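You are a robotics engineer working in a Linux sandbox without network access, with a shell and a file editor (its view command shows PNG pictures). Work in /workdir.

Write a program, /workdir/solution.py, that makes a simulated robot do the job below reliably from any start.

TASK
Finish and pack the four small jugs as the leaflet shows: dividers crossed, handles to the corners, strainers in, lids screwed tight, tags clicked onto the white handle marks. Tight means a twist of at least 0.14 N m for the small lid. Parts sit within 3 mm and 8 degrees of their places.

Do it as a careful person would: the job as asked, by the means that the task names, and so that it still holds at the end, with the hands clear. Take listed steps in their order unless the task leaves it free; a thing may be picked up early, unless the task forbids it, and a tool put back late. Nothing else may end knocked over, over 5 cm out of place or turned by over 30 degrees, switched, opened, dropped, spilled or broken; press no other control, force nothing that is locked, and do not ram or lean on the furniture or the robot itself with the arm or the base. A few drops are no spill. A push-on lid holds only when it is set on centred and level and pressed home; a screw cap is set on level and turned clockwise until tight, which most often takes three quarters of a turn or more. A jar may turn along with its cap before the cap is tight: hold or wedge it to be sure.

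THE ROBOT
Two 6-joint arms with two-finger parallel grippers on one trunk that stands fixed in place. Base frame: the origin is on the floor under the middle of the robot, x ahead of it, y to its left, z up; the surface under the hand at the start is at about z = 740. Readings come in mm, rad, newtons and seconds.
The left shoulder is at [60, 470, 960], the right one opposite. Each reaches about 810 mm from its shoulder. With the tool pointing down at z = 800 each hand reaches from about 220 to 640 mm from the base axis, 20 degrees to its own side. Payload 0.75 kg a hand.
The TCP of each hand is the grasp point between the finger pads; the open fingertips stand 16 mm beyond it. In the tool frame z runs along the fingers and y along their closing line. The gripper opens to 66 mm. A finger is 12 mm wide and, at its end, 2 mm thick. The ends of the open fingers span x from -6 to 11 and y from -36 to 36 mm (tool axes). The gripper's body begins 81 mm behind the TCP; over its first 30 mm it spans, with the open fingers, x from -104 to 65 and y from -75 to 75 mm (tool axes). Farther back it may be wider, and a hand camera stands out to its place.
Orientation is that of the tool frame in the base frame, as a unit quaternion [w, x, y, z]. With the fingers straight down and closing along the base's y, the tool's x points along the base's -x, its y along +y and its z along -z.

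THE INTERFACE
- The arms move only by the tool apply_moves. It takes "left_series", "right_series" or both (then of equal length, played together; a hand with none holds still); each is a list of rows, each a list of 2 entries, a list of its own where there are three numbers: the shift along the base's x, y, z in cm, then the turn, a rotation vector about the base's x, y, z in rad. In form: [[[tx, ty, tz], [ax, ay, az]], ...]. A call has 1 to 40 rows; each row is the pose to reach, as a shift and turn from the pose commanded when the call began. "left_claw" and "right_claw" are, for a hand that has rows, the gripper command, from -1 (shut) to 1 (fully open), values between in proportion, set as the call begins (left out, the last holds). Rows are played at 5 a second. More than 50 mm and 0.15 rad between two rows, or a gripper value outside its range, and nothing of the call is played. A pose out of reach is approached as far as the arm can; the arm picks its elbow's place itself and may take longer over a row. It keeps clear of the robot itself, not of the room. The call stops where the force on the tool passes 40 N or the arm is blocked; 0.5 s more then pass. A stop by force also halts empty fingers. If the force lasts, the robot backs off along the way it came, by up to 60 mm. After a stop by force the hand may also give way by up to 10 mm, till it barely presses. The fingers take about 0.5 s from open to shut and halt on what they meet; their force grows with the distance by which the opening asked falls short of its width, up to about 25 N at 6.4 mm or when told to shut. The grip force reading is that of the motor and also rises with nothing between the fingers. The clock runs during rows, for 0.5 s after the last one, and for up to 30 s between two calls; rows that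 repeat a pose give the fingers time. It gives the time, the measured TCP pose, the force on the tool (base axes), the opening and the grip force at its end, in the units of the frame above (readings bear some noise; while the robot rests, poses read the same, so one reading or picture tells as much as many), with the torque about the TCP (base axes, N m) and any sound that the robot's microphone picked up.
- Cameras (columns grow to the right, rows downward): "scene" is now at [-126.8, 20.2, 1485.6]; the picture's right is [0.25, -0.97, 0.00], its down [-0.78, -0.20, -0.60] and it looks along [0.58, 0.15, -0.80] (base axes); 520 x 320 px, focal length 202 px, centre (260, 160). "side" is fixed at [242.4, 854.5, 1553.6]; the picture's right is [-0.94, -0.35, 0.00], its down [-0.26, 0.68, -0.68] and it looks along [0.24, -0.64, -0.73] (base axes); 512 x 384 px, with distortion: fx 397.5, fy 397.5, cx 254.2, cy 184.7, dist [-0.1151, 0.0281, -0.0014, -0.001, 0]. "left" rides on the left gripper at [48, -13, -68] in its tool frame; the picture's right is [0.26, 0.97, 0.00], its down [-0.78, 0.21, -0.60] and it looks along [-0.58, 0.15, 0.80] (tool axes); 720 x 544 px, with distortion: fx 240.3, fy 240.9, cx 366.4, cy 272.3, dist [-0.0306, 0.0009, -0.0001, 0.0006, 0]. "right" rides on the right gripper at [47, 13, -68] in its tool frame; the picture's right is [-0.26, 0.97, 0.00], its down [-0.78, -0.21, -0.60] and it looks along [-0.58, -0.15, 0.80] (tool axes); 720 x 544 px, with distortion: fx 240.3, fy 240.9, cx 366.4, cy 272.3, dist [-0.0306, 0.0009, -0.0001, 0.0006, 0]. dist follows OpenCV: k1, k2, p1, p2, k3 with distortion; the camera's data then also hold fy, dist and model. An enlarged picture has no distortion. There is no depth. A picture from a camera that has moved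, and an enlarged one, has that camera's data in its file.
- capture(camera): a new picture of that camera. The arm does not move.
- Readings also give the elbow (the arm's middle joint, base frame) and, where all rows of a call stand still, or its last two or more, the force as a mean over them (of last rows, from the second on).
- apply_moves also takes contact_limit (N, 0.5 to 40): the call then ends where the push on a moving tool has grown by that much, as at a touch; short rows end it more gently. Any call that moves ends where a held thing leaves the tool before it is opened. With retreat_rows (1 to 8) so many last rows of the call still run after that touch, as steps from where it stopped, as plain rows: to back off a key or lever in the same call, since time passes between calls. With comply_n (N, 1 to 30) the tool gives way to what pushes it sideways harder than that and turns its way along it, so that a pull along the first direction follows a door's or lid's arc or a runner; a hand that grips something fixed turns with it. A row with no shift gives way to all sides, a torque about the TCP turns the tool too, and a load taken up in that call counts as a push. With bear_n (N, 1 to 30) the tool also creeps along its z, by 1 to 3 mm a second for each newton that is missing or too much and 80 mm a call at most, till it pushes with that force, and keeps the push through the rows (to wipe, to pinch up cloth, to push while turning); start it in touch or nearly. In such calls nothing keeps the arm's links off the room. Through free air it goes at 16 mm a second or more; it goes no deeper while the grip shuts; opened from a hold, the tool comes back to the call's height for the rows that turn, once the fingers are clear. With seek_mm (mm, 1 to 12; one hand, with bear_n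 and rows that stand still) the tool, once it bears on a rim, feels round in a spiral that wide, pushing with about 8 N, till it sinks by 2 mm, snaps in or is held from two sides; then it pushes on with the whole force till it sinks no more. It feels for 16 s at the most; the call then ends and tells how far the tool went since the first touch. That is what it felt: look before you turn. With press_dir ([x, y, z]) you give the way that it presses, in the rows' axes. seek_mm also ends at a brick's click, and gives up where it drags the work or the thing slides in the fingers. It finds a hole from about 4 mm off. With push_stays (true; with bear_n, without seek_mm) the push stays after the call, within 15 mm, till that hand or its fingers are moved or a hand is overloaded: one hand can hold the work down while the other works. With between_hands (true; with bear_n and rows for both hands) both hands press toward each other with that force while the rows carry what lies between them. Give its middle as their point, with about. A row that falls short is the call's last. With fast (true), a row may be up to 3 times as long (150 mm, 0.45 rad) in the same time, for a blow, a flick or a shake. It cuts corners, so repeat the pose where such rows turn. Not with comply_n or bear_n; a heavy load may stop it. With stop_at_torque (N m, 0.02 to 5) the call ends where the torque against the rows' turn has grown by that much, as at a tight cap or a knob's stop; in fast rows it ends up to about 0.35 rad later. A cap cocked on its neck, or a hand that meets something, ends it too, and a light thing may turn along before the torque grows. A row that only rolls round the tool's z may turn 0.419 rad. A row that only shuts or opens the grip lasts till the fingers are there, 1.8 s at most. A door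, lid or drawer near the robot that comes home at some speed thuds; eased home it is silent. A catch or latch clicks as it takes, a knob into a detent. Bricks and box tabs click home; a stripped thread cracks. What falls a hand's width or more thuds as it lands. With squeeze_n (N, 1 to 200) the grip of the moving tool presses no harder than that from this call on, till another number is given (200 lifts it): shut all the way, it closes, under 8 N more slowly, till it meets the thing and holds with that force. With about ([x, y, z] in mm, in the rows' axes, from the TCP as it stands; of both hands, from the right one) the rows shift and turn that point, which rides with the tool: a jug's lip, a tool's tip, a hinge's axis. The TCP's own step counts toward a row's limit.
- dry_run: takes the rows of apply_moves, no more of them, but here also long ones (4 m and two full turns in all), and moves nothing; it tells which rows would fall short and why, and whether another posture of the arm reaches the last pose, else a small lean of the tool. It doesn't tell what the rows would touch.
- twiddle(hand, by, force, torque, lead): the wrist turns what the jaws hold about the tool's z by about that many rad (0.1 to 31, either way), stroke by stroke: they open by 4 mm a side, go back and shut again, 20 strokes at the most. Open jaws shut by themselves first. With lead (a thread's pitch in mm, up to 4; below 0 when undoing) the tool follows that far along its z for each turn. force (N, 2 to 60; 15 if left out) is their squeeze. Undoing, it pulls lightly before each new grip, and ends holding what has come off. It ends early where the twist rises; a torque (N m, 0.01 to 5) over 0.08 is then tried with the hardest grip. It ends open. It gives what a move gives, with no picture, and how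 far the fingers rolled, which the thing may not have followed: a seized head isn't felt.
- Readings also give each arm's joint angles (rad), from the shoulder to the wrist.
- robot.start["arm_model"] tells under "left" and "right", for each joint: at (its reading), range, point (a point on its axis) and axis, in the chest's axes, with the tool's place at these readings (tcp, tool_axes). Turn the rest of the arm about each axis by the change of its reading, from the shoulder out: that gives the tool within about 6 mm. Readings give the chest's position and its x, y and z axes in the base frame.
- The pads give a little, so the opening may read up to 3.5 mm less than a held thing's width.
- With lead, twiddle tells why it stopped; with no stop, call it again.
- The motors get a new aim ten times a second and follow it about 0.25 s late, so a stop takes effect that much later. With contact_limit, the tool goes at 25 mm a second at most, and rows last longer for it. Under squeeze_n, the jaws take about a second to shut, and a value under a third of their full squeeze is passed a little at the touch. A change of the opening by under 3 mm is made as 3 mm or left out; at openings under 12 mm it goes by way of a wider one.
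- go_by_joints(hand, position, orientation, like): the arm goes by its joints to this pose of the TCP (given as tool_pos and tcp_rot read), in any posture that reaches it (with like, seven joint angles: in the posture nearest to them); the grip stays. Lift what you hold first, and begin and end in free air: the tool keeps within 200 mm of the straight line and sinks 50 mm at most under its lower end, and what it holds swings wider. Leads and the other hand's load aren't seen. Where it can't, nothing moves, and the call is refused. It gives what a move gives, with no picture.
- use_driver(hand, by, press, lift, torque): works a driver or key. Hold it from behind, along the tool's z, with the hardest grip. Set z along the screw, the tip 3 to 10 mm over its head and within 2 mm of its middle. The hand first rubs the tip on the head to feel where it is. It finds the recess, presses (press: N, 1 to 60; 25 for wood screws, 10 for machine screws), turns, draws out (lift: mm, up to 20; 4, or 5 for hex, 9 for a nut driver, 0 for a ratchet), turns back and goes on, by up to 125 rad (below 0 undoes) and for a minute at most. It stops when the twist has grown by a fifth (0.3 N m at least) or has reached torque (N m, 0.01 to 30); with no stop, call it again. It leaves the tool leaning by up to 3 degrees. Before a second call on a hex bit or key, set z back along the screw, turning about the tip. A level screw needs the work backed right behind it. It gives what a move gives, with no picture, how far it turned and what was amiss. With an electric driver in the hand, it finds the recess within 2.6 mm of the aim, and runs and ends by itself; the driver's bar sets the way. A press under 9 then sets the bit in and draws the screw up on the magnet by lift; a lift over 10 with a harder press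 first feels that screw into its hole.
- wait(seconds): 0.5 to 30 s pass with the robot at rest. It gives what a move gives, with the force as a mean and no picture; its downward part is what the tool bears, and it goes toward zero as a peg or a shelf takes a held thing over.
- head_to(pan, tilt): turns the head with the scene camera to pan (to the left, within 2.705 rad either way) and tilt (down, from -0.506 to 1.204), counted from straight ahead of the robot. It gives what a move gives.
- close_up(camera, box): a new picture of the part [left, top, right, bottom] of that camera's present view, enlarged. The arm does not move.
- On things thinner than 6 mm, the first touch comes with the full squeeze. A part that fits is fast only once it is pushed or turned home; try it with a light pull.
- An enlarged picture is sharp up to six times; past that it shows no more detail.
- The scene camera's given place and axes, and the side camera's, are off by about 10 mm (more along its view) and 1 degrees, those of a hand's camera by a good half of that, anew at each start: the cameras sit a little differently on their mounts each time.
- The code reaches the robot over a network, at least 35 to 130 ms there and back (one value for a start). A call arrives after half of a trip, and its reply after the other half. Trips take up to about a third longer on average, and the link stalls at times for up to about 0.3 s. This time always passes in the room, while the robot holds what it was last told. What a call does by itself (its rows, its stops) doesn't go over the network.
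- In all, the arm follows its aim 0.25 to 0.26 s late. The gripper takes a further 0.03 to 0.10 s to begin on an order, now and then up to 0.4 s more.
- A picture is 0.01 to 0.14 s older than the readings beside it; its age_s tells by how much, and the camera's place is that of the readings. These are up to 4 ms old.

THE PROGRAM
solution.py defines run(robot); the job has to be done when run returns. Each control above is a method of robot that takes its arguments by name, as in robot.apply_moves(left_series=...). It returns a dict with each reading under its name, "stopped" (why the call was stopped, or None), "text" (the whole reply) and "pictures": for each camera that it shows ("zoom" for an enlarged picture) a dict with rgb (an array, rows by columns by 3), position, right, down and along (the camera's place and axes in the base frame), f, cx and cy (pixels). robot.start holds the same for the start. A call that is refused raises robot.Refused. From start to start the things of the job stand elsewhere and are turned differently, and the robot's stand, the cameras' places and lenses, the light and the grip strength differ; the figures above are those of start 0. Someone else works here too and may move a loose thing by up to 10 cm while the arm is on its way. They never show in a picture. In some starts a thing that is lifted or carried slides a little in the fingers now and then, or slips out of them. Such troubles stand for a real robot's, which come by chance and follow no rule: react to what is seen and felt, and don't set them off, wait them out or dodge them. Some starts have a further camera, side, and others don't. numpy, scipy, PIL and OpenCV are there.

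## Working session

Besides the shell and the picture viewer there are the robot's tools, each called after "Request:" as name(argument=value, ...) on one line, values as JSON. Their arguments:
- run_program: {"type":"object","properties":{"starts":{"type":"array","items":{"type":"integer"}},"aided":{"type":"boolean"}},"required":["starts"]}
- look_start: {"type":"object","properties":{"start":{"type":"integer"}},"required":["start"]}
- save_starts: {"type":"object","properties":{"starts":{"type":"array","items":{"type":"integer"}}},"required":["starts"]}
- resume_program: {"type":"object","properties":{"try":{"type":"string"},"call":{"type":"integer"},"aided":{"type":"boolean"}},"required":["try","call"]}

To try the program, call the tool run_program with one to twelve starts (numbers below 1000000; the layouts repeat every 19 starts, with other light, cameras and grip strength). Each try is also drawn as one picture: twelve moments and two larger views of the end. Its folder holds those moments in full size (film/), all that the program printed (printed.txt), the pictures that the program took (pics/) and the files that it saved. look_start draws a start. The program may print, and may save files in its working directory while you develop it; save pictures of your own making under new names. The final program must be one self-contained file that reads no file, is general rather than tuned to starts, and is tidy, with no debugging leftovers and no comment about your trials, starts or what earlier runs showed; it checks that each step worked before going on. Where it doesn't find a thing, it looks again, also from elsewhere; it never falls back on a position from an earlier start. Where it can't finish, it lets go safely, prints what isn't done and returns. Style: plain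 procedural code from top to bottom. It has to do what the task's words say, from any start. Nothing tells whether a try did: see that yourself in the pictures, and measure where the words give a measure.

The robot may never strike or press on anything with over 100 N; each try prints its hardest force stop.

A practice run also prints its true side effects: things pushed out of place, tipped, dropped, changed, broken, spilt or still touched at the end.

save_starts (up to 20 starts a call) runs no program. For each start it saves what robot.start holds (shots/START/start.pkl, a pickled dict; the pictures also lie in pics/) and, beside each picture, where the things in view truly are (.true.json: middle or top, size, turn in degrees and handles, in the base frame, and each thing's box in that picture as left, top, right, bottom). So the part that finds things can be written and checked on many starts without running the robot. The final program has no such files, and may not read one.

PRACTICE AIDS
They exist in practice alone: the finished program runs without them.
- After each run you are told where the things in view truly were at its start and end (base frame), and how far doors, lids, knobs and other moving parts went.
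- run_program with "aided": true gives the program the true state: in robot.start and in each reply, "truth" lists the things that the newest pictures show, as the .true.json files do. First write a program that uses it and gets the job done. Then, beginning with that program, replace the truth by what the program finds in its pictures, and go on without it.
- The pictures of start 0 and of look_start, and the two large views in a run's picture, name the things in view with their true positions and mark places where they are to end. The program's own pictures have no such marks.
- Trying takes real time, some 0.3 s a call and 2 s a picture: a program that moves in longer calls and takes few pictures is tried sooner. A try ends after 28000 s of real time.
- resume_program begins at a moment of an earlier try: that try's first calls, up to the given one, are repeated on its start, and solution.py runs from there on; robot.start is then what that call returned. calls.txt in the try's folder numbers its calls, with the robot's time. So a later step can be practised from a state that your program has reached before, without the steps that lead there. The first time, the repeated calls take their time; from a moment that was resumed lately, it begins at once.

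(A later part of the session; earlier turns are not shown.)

```bash
cd /workdir && ls src dev && wc -l src/* && cat src/10_arm.py src/20_camera.py
```

```text
dev:
a1.py
common.py
crop.py
dbg.py
dims.py
e1.py
e10.py
e11.py
e12.py
e13.py
e14.py
e15.py
e2.py
e3.py
e4.py
e5.py
e6.py
e7.py
e8.py
e9.py
fing.py
fr.py
fr2.py
full.py
kin.py
kin2.py
lib0.py
off.py
sel.py
sel2.py
sfm.py
shape.py
stock.py
t1.py
t2.py
t3.py
t_rail.py
tagcheck.py
tagrel.py
tagshape.py
tru.py
truecam.py
u.py
v2cp.py

src:
10_arm.py
20_camera.py
30_edges.py
40_shapes.py
45_find.py
50_calibrate.py
55_space.py
58_locate.py
60_grasp.py
65_relay.py
68_carton.py
70_dividers.py
72_jugs.py
74_strainers.py
76_lids.py
78_tags.py
90_job.py
  366 src/10_arm.py
  149 src/20_camera.py
  256 src/30_edges.py
  165 src/40_shapes.py
   68 src/45_find.py
   52 src/50_calibrate.py
  112 src/55_space.py
  159 src/58_locate.py
  198 src/60_grasp.py
   87 src/65_relay.py
  107 src/68_carton.py
   63 src/70_dividers.py
   33 src/72_jugs.py
   43 src/74_strainers.py
  117 src/76_lids.py
   88 src/78_tags.py
   78 src/90_job.py
 2141 total
"""Packs four small jugs into their display carton as the leaflet shows.

Lengths are in mm, poses are 4 x 4 matrices in the base frame, and angles are in
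degrees except for joint angles, which are in rad.
"""
import itertools

import cv2
import numpy as np
from scipy.spatial import ConvexHull, cKDTree
from scipy.spatial.transform import Rotation

TABLE = 740.0
HANDS = ("left", "right")
UP = np.array([0.0, 0.0, 1.0])

# Everything that is known at present: the robot, its last reply, the arms and the things.
world = {}


class Trouble(Exception):
    """A step did not work."""


# ---------------------------------------------------------------- poses

def shift(x=0.0, y=0.0, z=0.0):
    pose = np.eye(4)
    pose[:3, 3] = x, y, z
    return pose


def turn(axis, degrees):
    """A turn about the axis "x", "y" or "z"."""
    i, j = {"x": (1, 2), "y": (2, 0), "z": (0, 1)}[axis]
    c, s = np.cos(np.radians(degrees)), np.sin(np.radians(degrees))
    pose = np.eye(4)
    pose[i, i], pose[i, j], pose[j, i], pose[j, j] = c, -s, s, c
    return pose


def twist(six):
    """The pose of a shift (mm) and a rotation vector (degrees)."""
    pose = shift(*six[:3])
    pose[:3, :3] = cv2.Rodrigues(np.radians(np.asarray(six[3:], float)))[0]
    return pose


def untwist(pose):
    return np.r_[pose[:3, 3], np.degrees(Rotation.from_matrix(pose[:3, :3]).as_rotvec())]


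def inverse(pose):
    back = np.eye(4)
    back[:3, :3] = pose[:3, :3].T
    back[:3, 3] = -pose[:3, :3].T @ pose[:3, 3]
    return back


def carry(pose, points):
    return np.asarray(points, float) @ pose[:3, :3].T + pose[:3, 3]


def nudged(pose, six):
    """The pose shifted and turned about its own origin, along the base's axes."""
    out = pose.copy()
    out[:3, :3] = twist(six)[:3, :3] @ pose[:3, :3]
    out[:3, 3] += six[:3]
    return out


def between(start, end):
    """The nudge that takes one pose to another."""
    angle = Rotation.from_matrix(end[:3, :3] @ start[:3, :3].T).as_rotvec()
    return np.r_[end[:3, 3] - start[:3, 3], np.degrees(angle)]


def standing(x, y, z, yaw):
    return shift(x, y, z) @ turn("z", yaw)


def yaw_of(pose):
    return np.degrees(np.arctan2(pose[1, 0], pose[0, 0]))


def tilt_of(pose):
    return np.degrees(np.arccos(min(1.0, abs(pose[2, 2]))))


def wrapped(degrees, period=360.0):
    return (degrees + period / 2) % period - period / 2


def unit(vectors):
    return vectors / np.maximum(np.linalg.norm(vectors, axis=-1, keepdims=True), 1e-9)


def pointing(point, yaw, lean=0.0, toward=0.0):
    """A tool pose: fingers down, turned by yaw, then leaning toward a compass heading."""
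    return (shift(*point) @ turn("z", toward) @ turn("y", -lean) @ turn("z", yaw - toward)
            @ turn("y", 180))


# ---------------------------------------------------------------- kinematics

UPPER_ARM = np.array([59.6, 0.0, 300.0])
FOREARM, HAND_LENGTH = 300.0, 199.7
JOINT_SIGNS = {"left": np.array([-1, 1, 1, -1, 1, -1]), "right": np.ones(6)}
CAMERA_SEAT = {"left": (47.55, -12.55, -67.5), "right": (47.55, 12.55, -67.5)}
JOINT_LOW = np.radians([-170, -100, 27, -100, 12, -170])
JOINT_HIGH = np.radians([170, 67, 170, 100, 122, 170])


def chain(hand, joints):
    """A point on each joint's axis, the axes, and the tool's pose."""
    links = (None, None, UPPER_ARM, (0, 0, FOREARM), None, None)
    frame = shift(*world[hand]["shoulder"])
    points, axes = [], []
    for axis, link, angle in zip("zyyzyz", links, np.degrees(joints)):
        if link is not None:
            frame = frame @ shift(*link)
        frame = frame @ turn(axis, angle)
        points.append(frame[:3, 3])
        axes.append(frame[:3, "xyz".index(axis)])
    return np.array(points), np.array(axes), frame @ shift(z=HAND_LENGTH)


def jacobian(hand, joints, point):
    """Shift of a point that rides on the tool, and the tool's turn (rad), for each joint."""
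    points, axes, _ = chain(hand, joints)
    return np.r_[np.cross(axes, point - points).T, axes.T]


def joints_for(hand, pose):
    """The joint angles of a tool pose; out of reach, the arm is stretched toward it."""
    wrist = pose[:3, 3] - HAND_LENGTH * pose[:3, 2] - world[hand]["shoulder"]
    upper, crank = np.linalg.norm(UPPER_ARM), np.arctan2(UPPER_ARM[0], UPPER_ARM[2])
    cosine = (wrist @ wrist - upper ** 2 - FOREARM ** 2) / (2 * upper * FOREARM)
    bend = np.arccos(np.clip(cosine, -1, 1))
    heading = np.arctan2(wrist[1], wrist[0])
    lift = (np.arctan2(np.hypot(*wrist[:2]), wrist[2])
            - np.arctan2(FOREARM * np.sin(bend), upper + FOREARM * np.cos(bend)))
    rest = (turn("z", np.degrees(heading)) @ turn("y", np.degrees(lift + bend))).T @ pose
    return np.array([heading, lift - crank, bend + crank, np.arctan2(rest[1, 2], rest[0, 2]),
                     np.arccos(np.clip(rest[2, 2], -1, 1)), np.arctan2(rest[2, 1], -rest[2, 0])])


def leeway(hand, pose):
    """How far (degrees) the tightest joint is from its limit; below zero, out of reach."""
    joints = joints_for(hand, pose)
    return np.degrees(min((joints - JOINT_LOW).min(), (JOINT_HIGH - joints).min()))


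def bearing(hand, point):
    away = np.asarray(point[:2]) - world[hand]["shoulder"][:2]
    return np.degrees(np.arctan2(away[1], away[0]))


def read_pose(hand):
    reply = world["reply"]
    pose = shift(*reply[hand + "_tool_pos"])
    pose[:3, :3] = Rotation.from_quat(np.roll(reply[hand + "_tcp_rot"], -1)).as_matrix()
    return pose


def read_joints(hand):
    """The joint readings, blended with the finer reading of the tool's place."""
    joints = np.array(world["reply"][hand + "_joint angles"])[[0, 1, 3, 4, 5, 6]] * JOINT_SIGNS[hand]
    pose = chain(hand, joints)[2]
    miss = between(pose, read_pose(hand))
    weight = np.array([4, 4, 4, 800, 800, 800])
    slope = jacobian(hand, joints, pose[:3, 3]) * weight[:, None]
    pull = slope.T @ (np.r_[miss[:3], np.radians(miss[3:])] * weight)
    return joints + np.linalg.solve(slope.T @ slope + 1e6 * np.eye(6), pull)


def joints_now(hand):
    return read_joints(hand) + world[hand]["zero"]


def tool(hand):
    """Where the tool truly is."""
    return chain(hand, joints_now(hand))[2]


def gap(hand):
    return world["reply"][hand + "_finger_gap"]


def force(hand):
    return np.array(world["reply"][hand + "_ft_force"])


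def set_up(robot):
    world.clear()
    world.update(robot=robot, reply=robot.start, things=[], snapped=False)
    for hand in HANDS:
        shoulder = np.add(robot.start["arm_model"][hand]["point"][1], robot.start["chest position"])
        arm = world[hand] = {"shoulder": np.round(shoulder), "zero": np.zeros(6), "bias": np.zeros(6),
                             "way": np.zeros(6), "held": None, "aim": read_pose(hand)}
        camera = given_pose(robot.start["pictures"][hand])
        arm["mount"] = inverse(tool(hand)) @ camera
        arm["mount"][:3, 3] = CAMERA_SEAT[hand]
        arm["given mount"], arm["lens"] = arm["mount"], lens_of(robot.start["pictures"][hand])
        arm["given offset"] = shift(*(carry(tool(hand), CAMERA_SEAT[hand]) - camera[:3, 3]))


# ---------------------------------------------------------------- motion

def friction(hand, joints):
    """The middle and half width (rad) of the band in which each joint rests off its command."""
    points, axes, pose = chain(hand, joints)
    out = np.cross(axes[1], UP)
    masses = 0.83 * points[2] + 0.57 * points[3] + 0.6 * carry(pose, (-15, 0, -90))
    load = 9.81e-3 * (masses - 2.0 * points[1]) @ out
    middle = np.radians([0, 0.18 * load, 0.3, 0, 0.1, 0]) + world[hand]["bias"]
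    return middle, np.radians([0.09, 0.05 + 0.11 * abs(load), 0.35, 0.1, 0.1, 0.05])


def command(hand, joints, way):
    """The commanded pose that brings the joints to these angles; way: where in its band each one is."""
    middle, half = friction(hand, joints)
    return chain(hand, joints - world[hand]["zero"] - middle + half * way)[2]


def learn(hand, moved):
    """Sets the friction bands to what the readings show; moved: each joint's last move."""
    arm = world[hand]
    middle, half = friction(hand, joints_now(hand))
    lag = read_joints(hand) - joints_for(hand, arm["aim"])
    arm["way"] = np.where(np.abs(moved) > np.radians(0.12), np.sign(moved), np.clip((middle - lag) / half, -1, 1))
    arm["bias"] += lag - middle + half * arm["way"]


def play(hand, aims, **options):
    """Sends commanded poses to the robot as rows."""
    arm = world[hand]
    rows = []
    for aim in aims:
        step = between(arm["aim"], aim)
        rows.append([list(step[:3] / 10), list(np.radians(step[3:]))])
    if "claw" in options:
        options[hand + "_claw"] = options.pop("claw")
    world["reply"] = world["robot"].apply_moves(**{hand + "_series": rows}, **options)
    arm["aim"] = aims[-1]
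    world["snapped"] = world["snapped"] or "snap" in world["reply"]["text"]
    if arm["held"]:
        relocate(arm["held"], tool(hand) @ arm["held"]["grasp"])
    trace("play", hand, len(rows), options)  # DBG
    if world["reply"]["stopped"]:
        arm["aim"] = read_pose(hand)
        arm["way"], arm["bias"] = np.zeros(6), np.zeros(6)
    return world["reply"]["stopped"]


def drive(hand, aims, **options):
    """Plays commanded poses in calls of allowed rows; gives the reason if it was stopped."""
    last, rows = world[hand]["aim"], []
    for aim in aims:
        step = between(last, aim)
        count = int(max(np.linalg.norm(step[:3]) / 48, np.linalg.norm(step[3:]) / 8.3)) + 1
        rows += [nudged(last, step * k / count) for k in range(1, count + 1)]
        last = aim
    for _ in range(len(rows)):
        far = [np.linalg.norm(between(world[hand]["aim"], row)[3:]) > 160 for row in rows[:40]]
        count = far.index(True) if any(far) else len(far)
        stopped = play(hand, rows[:count], **options)
        rows = rows[count:]
        if stopped or not rows:
            return stopped


def follow(hand, poses, **options):
    """Takes the tool through free air along poses, with commands that make up for weight and friction."""
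    last, way, aims = joints_now(hand), world[hand]["way"], []
    run = np.zeros(6)
    for pose in poses:
        joints = joints_for(hand, pose)
        if joints[2] < np.radians(18):
            raise Trouble("a place is out of the %s hand's reach" % hand)
        run = np.where((joints - last) * run >= 0, run, 0) + joints - last
        way = np.clip(way + (joints - last) / np.radians(0.25), -1, 1)
        aims.append(command(hand, joints, way))
        last = joints
    stopped = drive(hand, aims + aims[-1:], **options)
    if stopped:
        raise Trouble("the %s arm was stopped: %s" % (hand, stopped))
    learn(hand, run * (np.abs(run) > np.radians(0.7)))


def line(start, end, step=25.0):
    """Tool poses along the straight way between two poses."""
    way = between(start, end)
    count = int(max(np.linalg.norm(way[:3]) / step, np.linalg.norm(way[3:]) / min(7, step / 2))) + 1
    return [nudged(start, way * k / count) for k in range(1, count + 1)]


def arc(hand, start, end):
    """Tool poses between two poses: the wrist goes straight, and the tool turns about the vertical."""
    joints = np.degrees(joints_for(hand, end) - joints_for(hand, start))
    whole = end[:3, :3] @ start[:3, :3].T
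    yaw = np.degrees(np.arctan2(whole[1, 0] - whole[0, 1], whole[0, 0] + whole[1, 1]))
    yaw = joints[0] - joints[5] + wrapped(yaw - joints[0] + joints[5])
    lean = between(start, turn("z", -yaw) @ end)[3:]
    first, last = (carry(pose, (0, 0, -HAND_LENGTH)) for pose in (start, end))
    count = int(max(np.linalg.norm(last - first) / 30, (abs(yaw) + np.linalg.norm(lean)) / 7)) + 1
    poses = []
    for share in np.linspace(0, 1, count + 1)[1:]:
        pose = turn("z", share * yaw) @ nudged(start, np.r_[0, 0, 0, share * lean])
        pose[:3, 3] = first + share * (last - first) + HAND_LENGTH * pose[:3, 2]
        poses.append(pose)
    return poses


def go(hand, pose, step=25.0, **options):
    follow(hand, line(tool(hand), pose, step), **options)


def servo(hand, pose, point=(0, 0, 0), level=5.0):
    """One fine step toward a pose.

    The wrist stands in for small reversals of the shoulder and elbow, if the level is then off by no more than so many mm.
    """
    arm, joints = world[hand], joints_now(hand)
    change = exact = joints_for(hand, pose) - joints
    slope = jacobian(hand, joints, carry(pose, point)) * np.array([1, 1, 0.25, 50, 50, 50])[:, None]
    free, wanted = np.ones(6, bool), slope @ change
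    for _ in range(2):
        free &= ~((change * arm["way"] < 0) & (np.abs(change) < np.radians([0, 0.7, 0.9, 0, 0, 0])))
        change = np.zeros(6)
        change[free] = np.linalg.lstsq(slope[:, free], wanted, rcond=None)[0]
    if abs(slope[2] @ (change - exact)) > 0.25 * level:
        change = exact
    change *= np.abs(change) > np.radians(0.02)
    way = np.where(change * arm["way"] < 0.4 * np.abs(change), 0.4 * np.sign(change), arm["way"])
    aim = command(hand, joints + change, way)
    stopped = drive(hand, line(arm["aim"], aim, 8) + [aim])
    if stopped:
        raise Trouble("the %s arm was stopped: %s" % (hand, stopped))
    if np.linalg.norm(force(hand)) > 32:
        arm["way"], arm["bias"] = np.zeros(6), np.zeros(6)
        drive(hand, [command(hand, joints_now(hand), arm["way"])])
        raise Trouble("the %s hand presses on something" % hand)
    learn(hand, joints_now(hand) - joints)
    miss = between(tool(hand) @ shift(*point), pose @ shift(*point))  # DBG
    trace("servo", "miss", miss, "asked", np.degrees(change), "got", np.degrees(joints_now(hand) - joints), "way", arm["way"])  # DBG


def settle(hand, pose, within=0.7, point=(0, 0, 0), tries=8, level=4.0):
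    """Corrects the arm till a point of the tool is within so many mm, sideways and in level, of where the pose has it."""
    for _ in range(tries):
        now = tool(hand) @ shift(*point)
        miss = between(now, pose @ shift(*point))
        if np.hypot(*miss[:2]) < within and abs(miss[2]) < level and np.linalg.norm(miss[3:]) < 1.5:
            return True
        if force(hand)[2] > 12:
            break
        share = 0.7 if np.hypot(*miss[:2]) < 2.5 else 0.9
        servo(hand, nudged(now, share * miss) @ shift(*-np.array(point)), point, 0.9 * level)
    return False


def grip(hand, opening, **options):
    """Sets the fingers to an opening (mm) while the arm holds still."""
    play(hand, [world[hand]["aim"]] * 4, claw=np.clip(opening / 33 - 1, -1, 1), **options)
    return gap(hand)


# ---------------------------------------------------------------- pictures

def given_pose(picture):
    """The camera's pose as the robot tells it: x to the right, y down, z along the view."""
    pose = shift(*picture["position"])
    axes = np.c_[picture["right"], picture["down"], picture["along"]]
    pose[:3, :3] = Rotation.from_matrix(axes).as_matrix()
    return pose


def project(view, points, pose=None):
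    """Pixels of points in the base frame; nan for those behind or far beside the camera."""
    seen = carry(inverse(view["pose"] if pose is None else pose), points)
    flat = seen[..., :2] / np.maximum(seen[..., 2:], 1e-6)
    square = np.minimum((flat ** 2).sum(-1, keepdims=True), 10.0)
    k1, k2, p1, p2, _ = view["dist"]
    bent = (flat * (1 + k1 * square + k2 * square ** 2 + 2 * flat @ [[p2], [p1]]) + square * [p2, p1])
    return np.where(square < 6, bent * view["focus"] + view["centre"], np.nan)


def sight(view, pixels):
    """Directions of pixels in the camera's own axes."""
    flat = (np.asarray(pixels, float).reshape(-1, 2) - view["centre"]) / view["focus"]
    flat = cv2.undistortPoints(flat[:, None], np.eye(3), view["dist"])[:, 0]
    return unit(np.c_[flat, np.ones(len(flat))])


def at_height(view, pixels, z):
    """The points at a height that the pixels show."""
    rays = sight(view, pixels) @ view["pose"][:3, :3].T
    eye = view["pose"][:3, 3]
    return eye + rays * (z - eye[2]) / np.minimum(rays[:, 2:], -1e-3)


def lens_of(picture):
    return {"focus": np.array([picture["f"], picture.get("fy", picture["f"])]),
            "centre": np.array([picture["cx"], picture["cy"]]) - 0.5,
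            "dist": np.array(picture.get("dist", np.zeros(5)), float),
            "size": np.array(picture["rgb"].shape[1::-1])}


def view_of(camera, picture):
    """A picture with the true pose of its camera."""
    view = dict(lens_of(picture), camera=camera, rgb=picture["rgb"])
    view["tools"] = {hand: tool(hand) for hand in HANDS}
    view["gaps"] = {hand: gap(hand) for hand in HANDS}
    if camera in HANDS:
        arm = world[camera]
        view["joints"] = joints_for(camera, arm["given offset"] @ given_pose(picture) @ inverse(arm["given mount"]))
        view["tools"][camera] = chain(camera, view["joints"] + arm["zero"])[2]
        view["pose"] = view["tools"][camera] @ arm["mount"]
    else:
        view["pose"] = given_pose(picture) @ world.get("head error", np.eye(4))
    view["given"] = given_pose(picture)  # DBG
    keep(view)  # DBG
    return view


def look(camera, points=None):
    """A new view; given points, it is enlarged as far as they all stay in it."""
    if points is not None:
        lens = world[camera]["lens"]
        pixels = np.clip(np.nan_to_num(project(lens, points, tool(camera) @ world[camera]["mount"])), 0, lens["size"])
        half = lens["size"] / 2 * max(0.25, (np.ptp(pixels, axis=0) / lens["size"]).max())
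        if half[0] < 0.4 * lens["size"][0]:
            middle = np.clip((pixels.min(0) + pixels.max(0)) / 2, half, lens["size"] - half)
            corners = [int(value) for value in np.r_[middle - half, middle + half]]
            return view_of(camera, world["robot"].close_up(camera=camera, box=corners)["pictures"]["zoom"])
    return view_of(camera, world["robot"].capture(camera=camera)["pictures"][camera])


# ---------------------------------------------------------------- calibration of the arms

def spots(view):
    """Distinct spots of a hand camera's picture, away from the dark fingers."""
    dark = (cv2.blur(view["rgb"], (5, 5)).max(2) < 60).astype(np.uint8)
    dark = cv2.dilate(cv2.morphologyEx(dark, cv2.MORPH_OPEN, np.ones((7, 7))), np.ones((13, 13)))
    grey = cv2.cvtColor(view["rgb"], cv2.COLOR_RGB2GRAY)
    finder = cv2.SIFT_create(1200, contrastThreshold=0.015, enable_precise_upscale=True)
    points, marks = finder.detectAndCompute(grey, 1 - dark)
    return (sight(view, [point.pt for point in points]), np.array([point.size for point in points]),
            np.sqrt(marks / marks.sum(1, keepdims=True)))


def matched_rays(views):
    """Pairs of rays that show the same spot in two views, with the views' numbers and a weight."""
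    found = [spots(view) for view in views]
    pairs = []
    for (i, (rays_a, size_a, marks_a)), (j, (rays_b, size_b, marks_b)) in itertools.combinations(enumerate(found), 2):
        unlike = 1 - marks_a @ marks_b.T
        best, two = unlike.argmin(1), np.partition(unlike, 1, axis=1)
        good = two[:, 0] < 0.6 * two[:, 1]
        if views[i]["camera"] == views[j]["camera"]:
            good &= np.linalg.norm(rays_a - rays_b[best], axis=1) > 0.015
        if good.sum() < 12:
            continue
        a, b = rays_a[good], rays_b[best[good]]
        agree = cv2.findEssentialMat(a[:, :2] / a[:, 2:], b[:, :2] / b[:, 2:], np.eye(3), cv2.RANSAC, 0.99, 0.005)[1]
        if agree is not None and agree.sum() >= 12:
            size = np.maximum(size_a[good], size_b[best[good]])
            pairs.append((i, j, *(x[agree[:, 0] > 0] for x in (a, b, 1 / np.maximum(1, size / 5)))))
    return pairs


def adjust_arms(views, known):
    """Finds each joint's zero and each hand camera's mount, so that matched rays meet.

    known: for each hand, the information matrix of its mount.
    """
    pairs = matched_rays(views)
    spread = np.r_[np.tile([1.5, 1.5, 1.5, 3, 1.5, 2, 6, 6, 6, 0.6, 0.6, 0.6], 2), np.full(6 * len(views), 0.06)]
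    prior, errors = np.diag(spread ** -2.0), np.zeros(len(spread))
    prior[6:12, 6:12] += known["left"]
    prior[18:24, 18:24] += known["right"]
    for blur in np.maximum(0.08 * 0.7 ** np.arange(22), 0.0025):
        poses, slopes = [], []
        for k, view in enumerate(views):
            hand = view["camera"]
            own, jitter = 12 * HANDS.index(hand), 24 + 6 * k
            joints = view["joints"] + np.radians(errors[own:own + 6] + errors[jitter:jitter + 6])
            held = chain(hand, joints)[2]
            pose = held @ twist(errors[own + 6:own + 12]) @ world[hand]["mount"]
            slope = np.zeros((6, len(errors)))
            slope[:, own:own + 6] = slope[:, jitter:jitter + 6] = np.radians(jacobian(hand, joints, pose[:3, 3]))
            slope[:3, own + 6:own + 9] = held[:3, :3]
            slope[:3, own + 9:own + 12] = np.radians(np.cross(held[:3, :3].T, pose[:3, 3] - held[:3, 3]).T)
            slope[3:, own + 9:own + 12] = np.radians(held[:3, :3])
            poses.append(pose)
            slopes.append(slope)
        normal, pull, fitting = prior.copy(), prior @ errors, 0
        for i, j, a, b, trust in pairs:
            a, b = a @ poses[i][:3, :3].T, b @ poses[j][:3, :3].T
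            base = poses[j][:3, 3] - poses[i][:3, 3]
            across, by_a, by_b = np.cross(a, b), np.cross(base, a), np.cross(b, base)
            scale = np.sqrt((by_a ** 2 + by_b ** 2).sum(1)) / trust
            miss = across @ base / scale
            across -= np.outer(across @ base, base) / (base @ base)
            slope = np.c_[-across, np.cross(a, by_b), across, np.cross(b, by_a)] / scale[:, None]
            weight = 0.3 / (blur * (1 + (miss / blur) ** 2)) ** 2
            both = np.r_[slopes[i], slopes[j]]
            normal += both.T @ (slope.T * weight @ slope) @ both
            pull += both.T @ (slope.T @ (weight * miss))
            fitting += np.sum(np.abs(miss) < blur)
        errors -= np.linalg.solve(normal, pull)
    trace("arms", fitting, sum(len(p[2]) for p in pairs), errors[:24], errors[24:].std())  # DBG
    world["cov"] = np.linalg.inv(normal)[:24, :24]  # DBG
    return errors[:24].reshape(2, 12), fitting
```

```bash
cd /workdir && cat src/30_edges.py src/40_shapes.py
```

```text
# ---------------------------------------------------------------- fitting outlines to pictures

# For each kind of edge, the ways in which the colour inside may differ from that outside.
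BRIGHTER, YELLOWER, GREYER = (0.58, 0.58, 0.58), (0.15, 0.65, -0.75), (-0.75, 0.45, 0.48)
DARKER, REDDER, BLUER = (-0.58, -0.58, -0.58), (0.8, -0.45, -0.4), (-0.1, -0.6, 0.8)
EDGE_KINDS = {"dark": (DARKER, DARKER), "bright": (BRIGHTER, BRIGHTER), "card": (YELLOWER, YELLOWER),
              "card top": (BRIGHTER, YELLOWER), "grey": (GREYER, GREYER), "grey top": (BRIGHTER, GREYER),
              "pink": ((0.8, 0.4, 0.45), BLUER), "red": (REDDER, REDDER), "any": (BRIGHTER, DARKER),
              "yellow": ((0.5, 0.35, -0.8), YELLOWER)}


def edge(points, along, outward, kind):
    """Rows of an outline: point, direction, the way out of the thing, and the two colour steps."""
    points = np.atleast_2d(points)
    return np.column_stack([np.broadcast_to(part, points.shape)
                            for part in (points, along, outward, *EDGE_KINDS[kind])])


def segment(start, end, outward, kind, spacing):
    start, end = np.array(start, float), np.array(end, float)
    count = max(1, int(round(np.linalg.norm(end - start) / spacing)))
    return edge(start + np.outer((np.arange(count) + 0.5) / count, end - start), unit(end - start), outward, kind)


def polygon(corners, kind, spacing, outward=1):
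    """The edges of a level face whose corners go round anticlockwise."""
    corners = np.array(corners, float)
    return np.concatenate([segment(a, b, outward * unit(np.cross(b - a, UP)), kind, spacing)
                           for a, b in zip(corners, np.roll(corners, -1, 0))])


def rectangle(x, y, z):
    return [(x[0], y[0], z), (x[1], y[0], z), (x[1], y[1], z), (x[0], y[1], z)]


def radial(degrees):
    angles = np.radians(np.atleast_1d(degrees))
    return np.column_stack([np.cos(angles), np.sin(angles), 0 * angles])


def circle(radius, z, degrees, kind, outward=(1, 0)):
    """Points of a level circle; outward is given as its radial and upward part."""
    out = radial(degrees)
    return edge(radius * out + z * UP, np.cross(UP, out), outward[0] * out + outward[1] * UP, kind)


def flanks(profile, eye, kind, spacing):
    """The two side outlines of a turned shape, given as (z, radius) pairs."""
    profile = np.array(profile, float)
    z = np.arange(profile[0, 0] + spacing / 2, profile[-1, 0], spacing)
    radius = np.interp(z, *profile.T)
    slope = (np.interp(z + 1, *profile.T) - np.interp(z - 1, *profile.T)) / 2
    cosine = (radius + slope * (eye[2] - z)) / max(np.hypot(*eye[:2]), 1e-3)
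    shown = np.abs(cosine) < 0.97
    z, radius, slope = z[shown, None], radius[shown, None], slope[shown, None]
    rows = []
    for side in (1, -1):
        out = radial(np.degrees(np.arctan2(eye[1], eye[0]) + side * np.arccos(cosine[shown])))
        points, normal = radius * out + z * UP, out - slope * UP
        rows.append(edge(points, unit(np.cross(normal, points - eye)), normal, kind))
    return np.concatenate(rows)


def moved(pose, rows):
    return np.column_stack([carry(pose, rows[:, :3]), rows[:, 3:6] @ pose[:3, :3].T,
                            rows[:, 6:9] @ pose[:3, :3].T, rows[:, 9:]])


def hull(points):
    """A convex solid: its planes, and the corners of its faces."""
    skin = ConvexHull(np.array(points, float))
    return np.unique(skin.equations.round(4), axis=0), skin.points[skin.simplices]


def dotted(solids, spacing):
    """Points all over the surfaces of solids."""
    faces = np.concatenate([solid[1] for solid in solids])
    dots = [faces.reshape(-1, 3)]
    for face in faces:
        count = int(1.5 * np.linalg.norm(face - np.roll(face, 1, 0), axis=1).max() / spacing) + 1
        a, b = np.array(np.triu_indices(count + 1)) / count
        dots.append(np.c_[a, b - a, 1 - b] @ face)
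    dots = np.concatenate(dots)
    return dots[np.unique((dots / spacing).round() @ (1, 1e3, 1e6), return_index=True)[1]]


def box(low, high):
    return hull(list(itertools.product(*zip(low, high))))


def turned(*profile, angles=range(0, 360, 20)):
    """A convex solid with a profile of (z, radius) pairs."""
    return hull(np.concatenate([radius * radial(angles) + z * UP for z, radius in profile]))


def blocked(solids, pose, eye, points, grown):
    """Which lines of sight meet one of the solids, these being grown by so many mm."""
    eye, way = carry(inverse(pose), eye), (points - eye) @ pose[:3, :3]
    end = 1 - 0.5 / np.linalg.norm(way, axis=1)
    hit = np.zeros(len(points), bool)
    for planes, _ in solids:
        closing = way @ planes[:, :3].T + 1e-9
        crossing = (grown - planes[:, :3] @ eye - planes[:, 3]) / closing
        enter = np.where(closing < 0, crossing, 0).max(1)
        hit |= enter < np.minimum(np.where(closing > 0, crossing, 1).min(1), end)
    return hit


def pose_in(view, thing):
    """Where a thing was when the picture was taken; a held thing rides with its hand."""
    for hand in HANDS:
        if world[hand]["held"] is thing:
            return view["tools"][hand] @ thing["grasp"]
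    return thing["pose"]


def in_sight(view, thing, pose, points):
    """Which points of a thing are in the picture, and hidden neither by things nor by the fingers."""
    eye = view["pose"][:3, 3]
    pixels = project(view, points)
    shown = ((pixels > 4) & (pixels < view["size"] - 5)).all(1)
    if thing["kind"] == "fingers":
        return shown
    for other in world["things"]:
        if other is not thing:
            shown &= ~blocked(SOLIDS[other["kind"]], pose_in(view, other), eye, points, -0.3)
    for hand in HANDS:
        for solids, place in hand_solids(view["tools"][hand], view["gaps"][hand], hand != view["camera"]):
            shown &= ~blocked(solids, place, eye, points, 0.5)
    return shown & ~blocked(SOLIDS[thing["kind"]], pose, eye, points, -0.8)


def drawn(view, thing, pose):
    """The part of a thing's outline that shows in a view, in the thing's own frame; a jug's includes its tight lid."""
    eye = carry(inverse(pose), view["pose"][:3, 3])
    rows = finger_outline(view["gaps"][view["camera"]]) if thing["kind"] == "fingers" else OUTLINES[thing["kind"]](eye)
    rows = rows[in_sight(view, thing, pose, carry(pose, rows[:, :3]))]
    for lid in world["things"]:
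        if lid["on"] is thing and lid.get("tight"):
            seat = inverse(thing["pose"]) @ lid["pose"]
            rows = np.r_[rows, moved(seat, drawn(view, lid, pose @ seat))]
    return rows


def in_picture(view, rows):
    """Pixels of an outline, and the directions in the picture that lead out of the thing."""
    pixels = project(view, rows[:, :3])
    along = unit(project(view, rows[:, :3] + 0.2 * rows[:, 3:6]) - pixels)
    across = along[:, ::-1] * [1, -1]
    outward = project(view, rows[:, :3] + 0.2 * rows[:, 6:9]) - pixels
    return pixels, across * np.where((across * outward).sum(1, keepdims=True) < 0, -1, 1)


def colour_slopes(view, blur):
    """How the colours change to the right and downward, relative to the brightness around."""
    if ("slopes", blur) not in view:
        rgb = view["rgb"].astype(np.float32)
        level = cv2.GaussianBlur(rgb.mean(2), (0, 0), 6 + 2 * blur)[..., None] + 40
        rgb = cv2.GaussianBlur(rgb, (0, 0), blur)
        view["slopes", blur] = [cv2.Sobel(rgb, -1, dx, 1 - dx) * ((0.6 + blur) / 4) / level for dx in (1, 0)]
    return view["slopes", blur]


def slopes_at(view, pixels, blur):
    where = np.nan_to_num(pixels, nan=-9).astype(np.float32)
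    return [cv2.remap(slope, where, None, cv2.INTER_LINEAR) for slope in colour_slopes(view, blur)]


def edge_strength(view, pixels, across, rows, blur):
    """For pixels (outline point, trial, 2), the size of a colour step of the right kind and direction."""
    right, down = slopes_at(view, pixels, blur)
    x, y = across[..., :1].astype(np.float32), across[..., 1:].astype(np.float32)
    step, sideways = -(right * x + down * y), right * y - down * x
    size = np.sqrt((step ** 2).sum(-1))
    kind = (step @ rows[:, 9:].reshape(-1, 2, 3).transpose(0, 2, 1).astype(np.float32)).max(-1)
    straight = size ** 2 / (size ** 2 + (sideways ** 2).sum(-1) + 1e-5)
    return size, np.clip(5 * (kind / (size + 1e-4) - 0.1), 0, 1) * straight ** 2


def nearest_edges(view, rows, reach):
    """For each outline point, how far out (pixels) the best fitting edge lies, and how sure that is."""
    pixels, across = in_picture(view, rows)
    offsets = np.arange(-np.ceil(reach) - 1, np.ceil(reach) + 1.1, 0.5)
    size, fitting = edge_strength(view, pixels[:, None] + offsets[:, None] * across[:, None], across[:, None], rows, 0.8)
    peak = (size[:, 2:-2] >= size[:, 1:-3]) & (size[:, 2:-2] > size[:, 3:-1])
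    sure = (fitting * np.clip((size - 0.02) / (size + 0.05), 0, 1))[:, 2:-2] * peak
    best = (sure * np.exp(-(offsets[2:-2] / reach) ** 2)).argmax(1)
    each = np.arange(len(rows))
    before, at, after = (size[each, best + k] for k in (0, 2, 4))
    finer = np.clip(0.5 * (before - after) / np.minimum(before - 2 * at + after, -1e-6), -0.5, 0.5)
    return pixels, across, offsets[best + 2] + finer, sure[each, best]


def fit(views, thing, spread, reach=4.0):
    """Fits a thing's pose to the edges in the views.

    spread: how unsure its shift (mm) and turn (degrees) are; reach: how far to look for edges (mm).
    Gives the nudge, its information matrix and the share of the outline that was found.
    """
    prior = np.diag(np.array(spread, float) ** -2)
    nudge = np.zeros(6)
    for share in (1, 1, 0.7, 0.5, 0.35, 0.25, 0.2, 0.2):
        matches = []
        for view in views:
            pose = nudged(pose_in(view, thing), nudge)
            rows = drawn(view, thing, pose)
            if len(rows) > 3:
                scale = view["focus"][0] / np.median(np.linalg.norm(carry(pose, rows[:, :3]) - view["pose"][:3, 3], axis=1))
                near = max(reach * share * scale, 1.5, 0.6 * scale)
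                pixels, across, offset, sure = nearest_edges(view, moved(pose, rows), near)
                steps = [project(view, carry(nudged(pose, 0.1 * one), rows[:, :3])) for one in np.eye(6)]
                slope = np.nan_to_num(np.column_stack([((step - pixels) * across).sum(1) / 0.1 for step in steps]))
                matches.append(np.column_stack([slope, offset, sure, np.full((len(rows), 2), (near, max(0.5, 0.25 * scale)))]))
        if not matches:
            return np.zeros(6), 0 * prior, 0.0
        slope, (offset, sure, near, noise) = np.concatenate(matches)[:, :6], np.concatenate(matches)[:, 6:].T
        change = np.zeros(6)
        for narrowing in (1, 0.6, 0.4, 0.4):
            weight = 0.3 * sure / noise ** 2 / (1 + ((offset - slope @ change) / (narrowing * near)) ** 2) ** 2
            information = slope.T * weight @ slope
            change = np.linalg.solve(information + prior, slope.T @ (weight * offset) - prior @ nudge)
        nudge += change
    found = (sure > 0.15) & (np.abs(offset - slope @ change) < 0.7 * near)
    trace("fit", thing["kind"], [v.get("n") for v in views], nudge, "sd", np.sqrt(np.diag(np.linalg.inv(information + prior))), "found %d/%d" % (found.sum(), len(found)))  # DBG
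    return nudge, information, found.sum() / max(len(found), 15)


def scores(view, thing, pose, shifts, blur):
    """How well the outline fits when the pose is shifted by each of the shifts."""
    rows = moved(pose, drawn(view, thing, pose))
    if len(rows) < 8:
        return np.zeros(len(shifts))
    rows = rows[::len(rows) // 100 + 1]
    across = in_picture(view, rows)[1]
    size, fitting = edge_strength(view, project(view, rows[:, None, :3] + shifts), across[:, None], rows, blur)
    return (fitting * size / (size + 0.12)).sum(0) / max(len(rows), 20)


def search(views, thing, reach, yaws=(0,), step=1.5):
    """The nudge within reach (mm) and the given turns that fits a thing's outline best, and its score."""
    grid = np.arange(-np.ceil(reach / step), np.ceil(reach / step) + 1) * step
    shifts = np.array([(x, y, 0) for x in grid for y in grid if np.hypot(x, y) <= reach + step / 2])
    best = (np.zeros(6), -1.0)
    for yaw in yaws:
        total = 0
        for view in views:
            pose = pose_in(view, thing) @ turn("z", yaw)
            scale = view["focus"][0] / np.linalg.norm(pose[:3, 3] - view["pose"][:3, 3])
            total = total + scores(view, thing, pose, shifts, max(0.8, round(0.4 * step * scale)))
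        total = total / len(views) * (1 - 0.1 * (shifts ** 2).sum(1) / reach ** 2)
        if total.max() > best[1]:
            best = (np.r_[shifts[total.argmax()], 0, 0, yaw], total.max())
    trace("search", thing["kind"], best[0], float(best[1]))  # DBG
    return best


# ---------------------------------------------------------------- shapes

TIP = 16.0                      # the fingertips' z in the tool's frame
PAD_BACK, PAD_FRONT = -1.55, 8.4
PAD = (PAD_BACK + PAD_FRONT) / 2


def finger_section(depth):
    """The corners of the left finger at a depth behind its tip, with the fingers shut."""
    return [(x, y, TIP - depth) for x in (PAD_BACK - 0.356 * depth, PAD_FRONT + 0.2 * depth)
            for y in (0.1 * depth, 1.9 + 0.443 * depth)]


FINGER_CORNERS = (finger_section(0) + finger_section(62),
                  finger_section(34) + finger_section(62) + [(x, y, z) for x, z in ((26, -32), (26, -48), (20, -81), (-22, -81))
                                                             for y in (7, 32)])
FINGER = {side: [hull(np.array(corners) * (1, side, 1)) for corners in FINGER_CORNERS] for side in (1, -1)}
HAND_BODY = (((-35, -75, -111), (35, 75, -81)), ((-104, -25, -135), (-35, 25, -85)), ((30, -28, -90), (68, 28, -56)),
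             ((-45, -45, -230), (45, 45, -111)))
BODY = [box(*corners) for corners in HAND_BODY]


def hand_solids(pose, opening, whole):
    return [(FINGER[side], pose @ shift(y=side * opening / 2)) for side in (1, -1)] + [(BODY, pose)] * whole


def finger_outline(opening):
    rows = []
    for side in (1, -1):
        near, far, farther = ((np.array(finger_section(depth)) + (0, opening / 2, 0)) * (1, side, 1) for depth in (0, 28, 50))
        rows += [segment(near[3], far[3], (0.3, side, 0.3), "dark", 2), segment(near[0], farther[0], (-1, -side, 0), "dark", 3),
                 segment(near[0], near[2], (0, -side, 1), "dark", 1.5)]
    return np.concatenate(rows)


def facing(eye, half, step):
    """Angles round a turned shape on the side toward the eye."""
    return np.degrees(np.arctan2(eye[1], eye[0])) + np.arange(-half, half + 1, step)


# Each thing has its origin in the middle of its foot; a tag and the rail have it in the middle of their top.
OUTER, INNER, WALL_TOP, FLOOR = 125.5, 121.5, 100.0, 4.0
CARD_LENGTH, CARD_HEIGHT, CARD_HALF, FLAP = 120.0, 90.0, 1.5, 28.0
RIM, NECK, SEAT, MARK, CELL = 172.3, 157.5, 105.2, (-52.0, 0.0, 169.6), 53.8
JUG_BODY = ((0, 41), (7, 43.4), (30, 44), (50, 43.9), (70, 43.3), (90, 42), (110, 38.9), (132, 31.3))
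CAP_LOW, CAP_TOP, STRAINER_TOP, CLIP = 13.4, 26.0, 54.0, 2.5
LEVER = [(3.9, 5.7, 29.5), (-32, 7.1, 31), (-41, 5.8, 31), (-43.9, 3, 31)]
LEVER += [(x, -y, z) for x, y, z in LEVER[::-1]]
CLIP_HALF = 3.9
CLIP_PROFILE = np.array([(10.5, 0), (10.5, -15.1), (8.45, -15.1), (8.45, -CLIP), (-8.45, -CLIP), (-8.45, -20.3),
                         (-10.5, -20.3), (-10.5, 0)])


def carton_outline(eye):
    rows = [polygon(rectangle((-OUTER, OUTER), (-OUTER, OUTER), WALL_TOP), "card top", 7),
            polygon(rectangle((-INNER, INNER), (-INNER, INNER), WALL_TOP), "bright", 7, -1)]
    for out in radial((0, 90, 180, 270)):
        if eye @ out > OUTER + 30:
            along = OUTER * np.cross(UP, out)
            rows.append(segment(OUTER * out - along, OUTER * out + along, -UP, "card", 14))
    return np.concatenate(rows)


def divider_outline(flap, eye):
    """flap: the side (1 or -1) to which the flap at +x is folded; 1 has its slot above, -1 below."""
    rows = []
    for end in (1, -1):
        x, inner, y = end * CARD_LENGTH, end * (CARD_LENGTH - 2 * CARD_HALF), end * flap
        for side in (1, -1):
            rows.append(segment((6 * end, side * CARD_HALF, CARD_HEIGHT), (inner, side * CARD_HALF, CARD_HEIGHT),
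                                (0, side, 0), "card top", 5))
            if side * eye[1] > 20:
                rows.append(segment((6 * end, side * CARD_HALF, 0), (inner, side * CARD_HALF, 0), -UP, "any", 8))
        if flap > 0:
            rows.append(segment((5.5 * end, -1, CARD_HEIGHT), (5.5 * end, 1, CARD_HEIGHT), (-end, 0, 0), "card top", 0.4))
        else:
            near = np.copysign(CARD_HALF, eye[1])
            rows.append(segment((2 * end, near, 8), (2 * end, near, 44), (-end, 0, 0), "bright", 4))
        corners = ((x, -y * CARD_HALF), (x, y * FLAP), (inner, y * FLAP), (inner, y * CARD_HALF))
        for a, b, out in zip(corners, corners[1:], ((end, 0, 0), (0, y, 0), (-end, 0, 0))):
            rows.append(segment((*a, CARD_HEIGHT), (*b, CARD_HEIGHT), out, "card top", 2.5))
        for corner, first, second in zip(corners, ((0, -y), (end, 0), (0, y)), ((end, 0), (0, y), (-end, 0))):
            shows = np.array([first, second]) @ (eye[:2] - corner) > 0
            if shows[0] != shows[1]:
                rows.append(segment((*corner, 3), (*corner, CARD_HEIGHT - 3), (*np.add(first, second), 0), "any", 6))
    return np.concatenate(rows)


def divider_solids(flap):
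    return [box((-CARD_LENGTH, -CARD_HALF, 0), (CARD_LENGTH, CARD_HALF, CARD_HEIGHT))] + [
        box((end * (CARD_LENGTH - 2 * CARD_HALF), 0, 0), (end * CARD_LENGTH, end * flap * FLAP, CARD_HEIGHT))
        for end in (1, -1)]


def jug_outline(eye):
    angles, near = np.arange(0, 360, 8.0), facing(eye, 64, 8)
    rows = [circle(29.3, RIM, angles[(angles > 30) & (angles < 330) & (abs(angles - 180) > 16)], "grey top"),
            circle(22.8, RIM, angles[5:-4], "bright", (-1, 0)), circle(15.3, NECK, angles[::2], "dark"),
            flanks(((141, 29.5), (169, 29.5)), eye, "grey", 5), flanks(JUG_BODY[1:], eye, "pink", 6),
            circle(30.4, 132.4, near, "pink", (0, 1)), circle(43.4, 7, near, "pink", (0, -1)),
            polygon(rectangle((-56.5, -47.4), (-6.35, 6.35), MARK[2]), "bright", 3)]
    for side in (1, -1):
        rows.append(segment((-32, 7 * side, 167), (-64, 7 * side, 167), (0, side, 0), "grey top", 3))
        if abs(eye[1]) < 0.3 * abs(eye[0] + 79):
            rows.append(segment((-79, 7 * side, 65), (-79, 7 * side, 145), (0, side, 0), "grey", 8))
    return np.concatenate(rows)


def lid_outline(eye):
    angles = np.arange(0, 360, 8.0)
    rows = [circle(29.5, CAP_TOP, angles[abs(angles - 180) > 20], "bright"), polygon(LEVER, "grey", 2.5),
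            flanks(((CAP_LOW + 1, 29.5), (CAP_TOP - 2, 29.5)), eye, "red", 3), flanks(((1, 22.2), (12, 22.2)), eye, "grey", 3)]
    if eye[2] < np.hypot(*eye[:2]):
        rows.append(circle(29.5, CAP_LOW, facing(eye, 64, 8), "red", (0, -1)))
    return np.concatenate(rows)


def strainer_outline(eye):
    angles = np.arange(0, 360, 10.0)
    return np.concatenate([circle(21.2, STRAINER_TOP, angles, "any"), circle(12.7, STRAINER_TOP, angles[::2], "any"),
                           flanks(((4, 13.8), (46, 13.8)), eye, "grey", 3)])


def tag_outline(eye):
    """The clip's edges that stand against what lies behind it, and the disc if its face shows."""
    rows, ends = [], np.roll(CLIP_PROFILE, -1, 0)
    normals = unit((ends - CLIP_PROFILE)[:, ::-1] * (-1, 1))
    shown = ((eye[1:] - CLIP_PROFILE) * normals).sum(1) > 0
    for k, (a, b) in enumerate(zip(CLIP_PROFILE, ends)):
        for x in (CLIP_HALF, -CLIP_HALF):
            if (eye[0] / x > 1) != shown[k]:
                rows.append(segment((x, *a), (x, *b), (x / CLIP_HALF, *normals[k]), "yellow", 1.2))
        if shown[k] != shown[k - 1] and a[1] != -CLIP:
            rows.append(segment((-CLIP_HALF, *a), (CLIP_HALF, *a), (0, *(normals[k] + normals[k - 1])), "yellow", 1.2))
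    if eye[1] < -30:
        out = radial(np.arange(110, 431, 10))[:, (0, 2, 1)]
        rows.append(edge(18 * out + (0, -10.4, -37.1), np.cross(out, (0, 1, 0)), out, "any"))
    return np.concatenate(rows)


def rail_outline(eye):
    return np.concatenate([polygon(rectangle((-123, 123), (-7, 7), 0), "grey top", 5)])


OUTLINES = {"carton": carton_outline, "divider": lambda eye: divider_outline(1, eye),
            "cross divider": lambda eye: divider_outline(-1, eye), "jug": jug_outline, "lid": lid_outline,
            "strainer": strainer_outline, "tag": tag_outline, "rail": rail_outline}
SOLIDS = {"carton": [hull(carry(turn("z", angle), list(itertools.product((INNER, OUTER), (-OUTER, OUTER), (0, WALL_TOP)))))
                     for angle in (0, 90, 180, 270)],
          "divider": divider_solids(1), "cross divider": divider_solids(-1),
          "jug": [turned(*JUG_BODY[1::2], (0, 42)), turned((132, 29.5), (156, 29.5)), box((-84, -7, 58), (-74.5, 7, 152)),
                  hull([(x, y, z) for x, z in ((-28, 169), (-65, 169), (-79, 162), (-84, 150), (-28, 152)) for y in (7, -7)]),
                  hull([(44, 0, RIM), (26, 13, RIM), (26, -13, RIM), (28, 0, 152)])]
                 + [turned((156, 26), (156, 29.3), (RIM, 26), (RIM, 29.3), angles=(a, a + 20, a + 40)) for a in range(0, 360, 40)],
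          "lid": [turned((0, 22.2), (CAP_LOW, 22.2)), turned((CAP_LOW, 29.5), (CAP_TOP, 29.5)), box((-43.9, -6, 27), (3.9, 6, 30.5))],
          "strainer": [turned((0, 12), (3, 13.8), (52, 13.8)), turned((52.3, 21.2), (STRAINER_TOP, 21.2))],
          "tag": [box((-3.9, -10.5, -CLIP), (3.9, 10.5, 0)), box((-3.9, -10.5, -20.3), (3.9, -8.45, 0)),
                  box((-3.9, 8.45, -15.1), (3.9, 10.5, 0)),
                  hull([(18 * x, y, 18 * z - 37.1) for x, z, _ in radial(range(0, 360, 30)) for y in (-10.4, -8.5)])],
          "rail": [box((-123, -7, -9), (123, 7, 0))] + [box((110 * end, -9, -66), (128 * end, 9, -9)) for end in (1, -1)]}
# The height of each kind's top face above its origin, and of its origin above the table at the start.
TOPS = {"carton": (WALL_TOP, 0), "divider": (CARD_HEIGHT, 0), "cross divider": (CARD_HEIGHT, 0), "jug": (RIM, 0),
        "lid": (CAP_TOP, 0), "strainer": (STRAINER_TOP, 0), "tag": (0, 68.0), "rail": (0, 68.0 - CLIP)}
```

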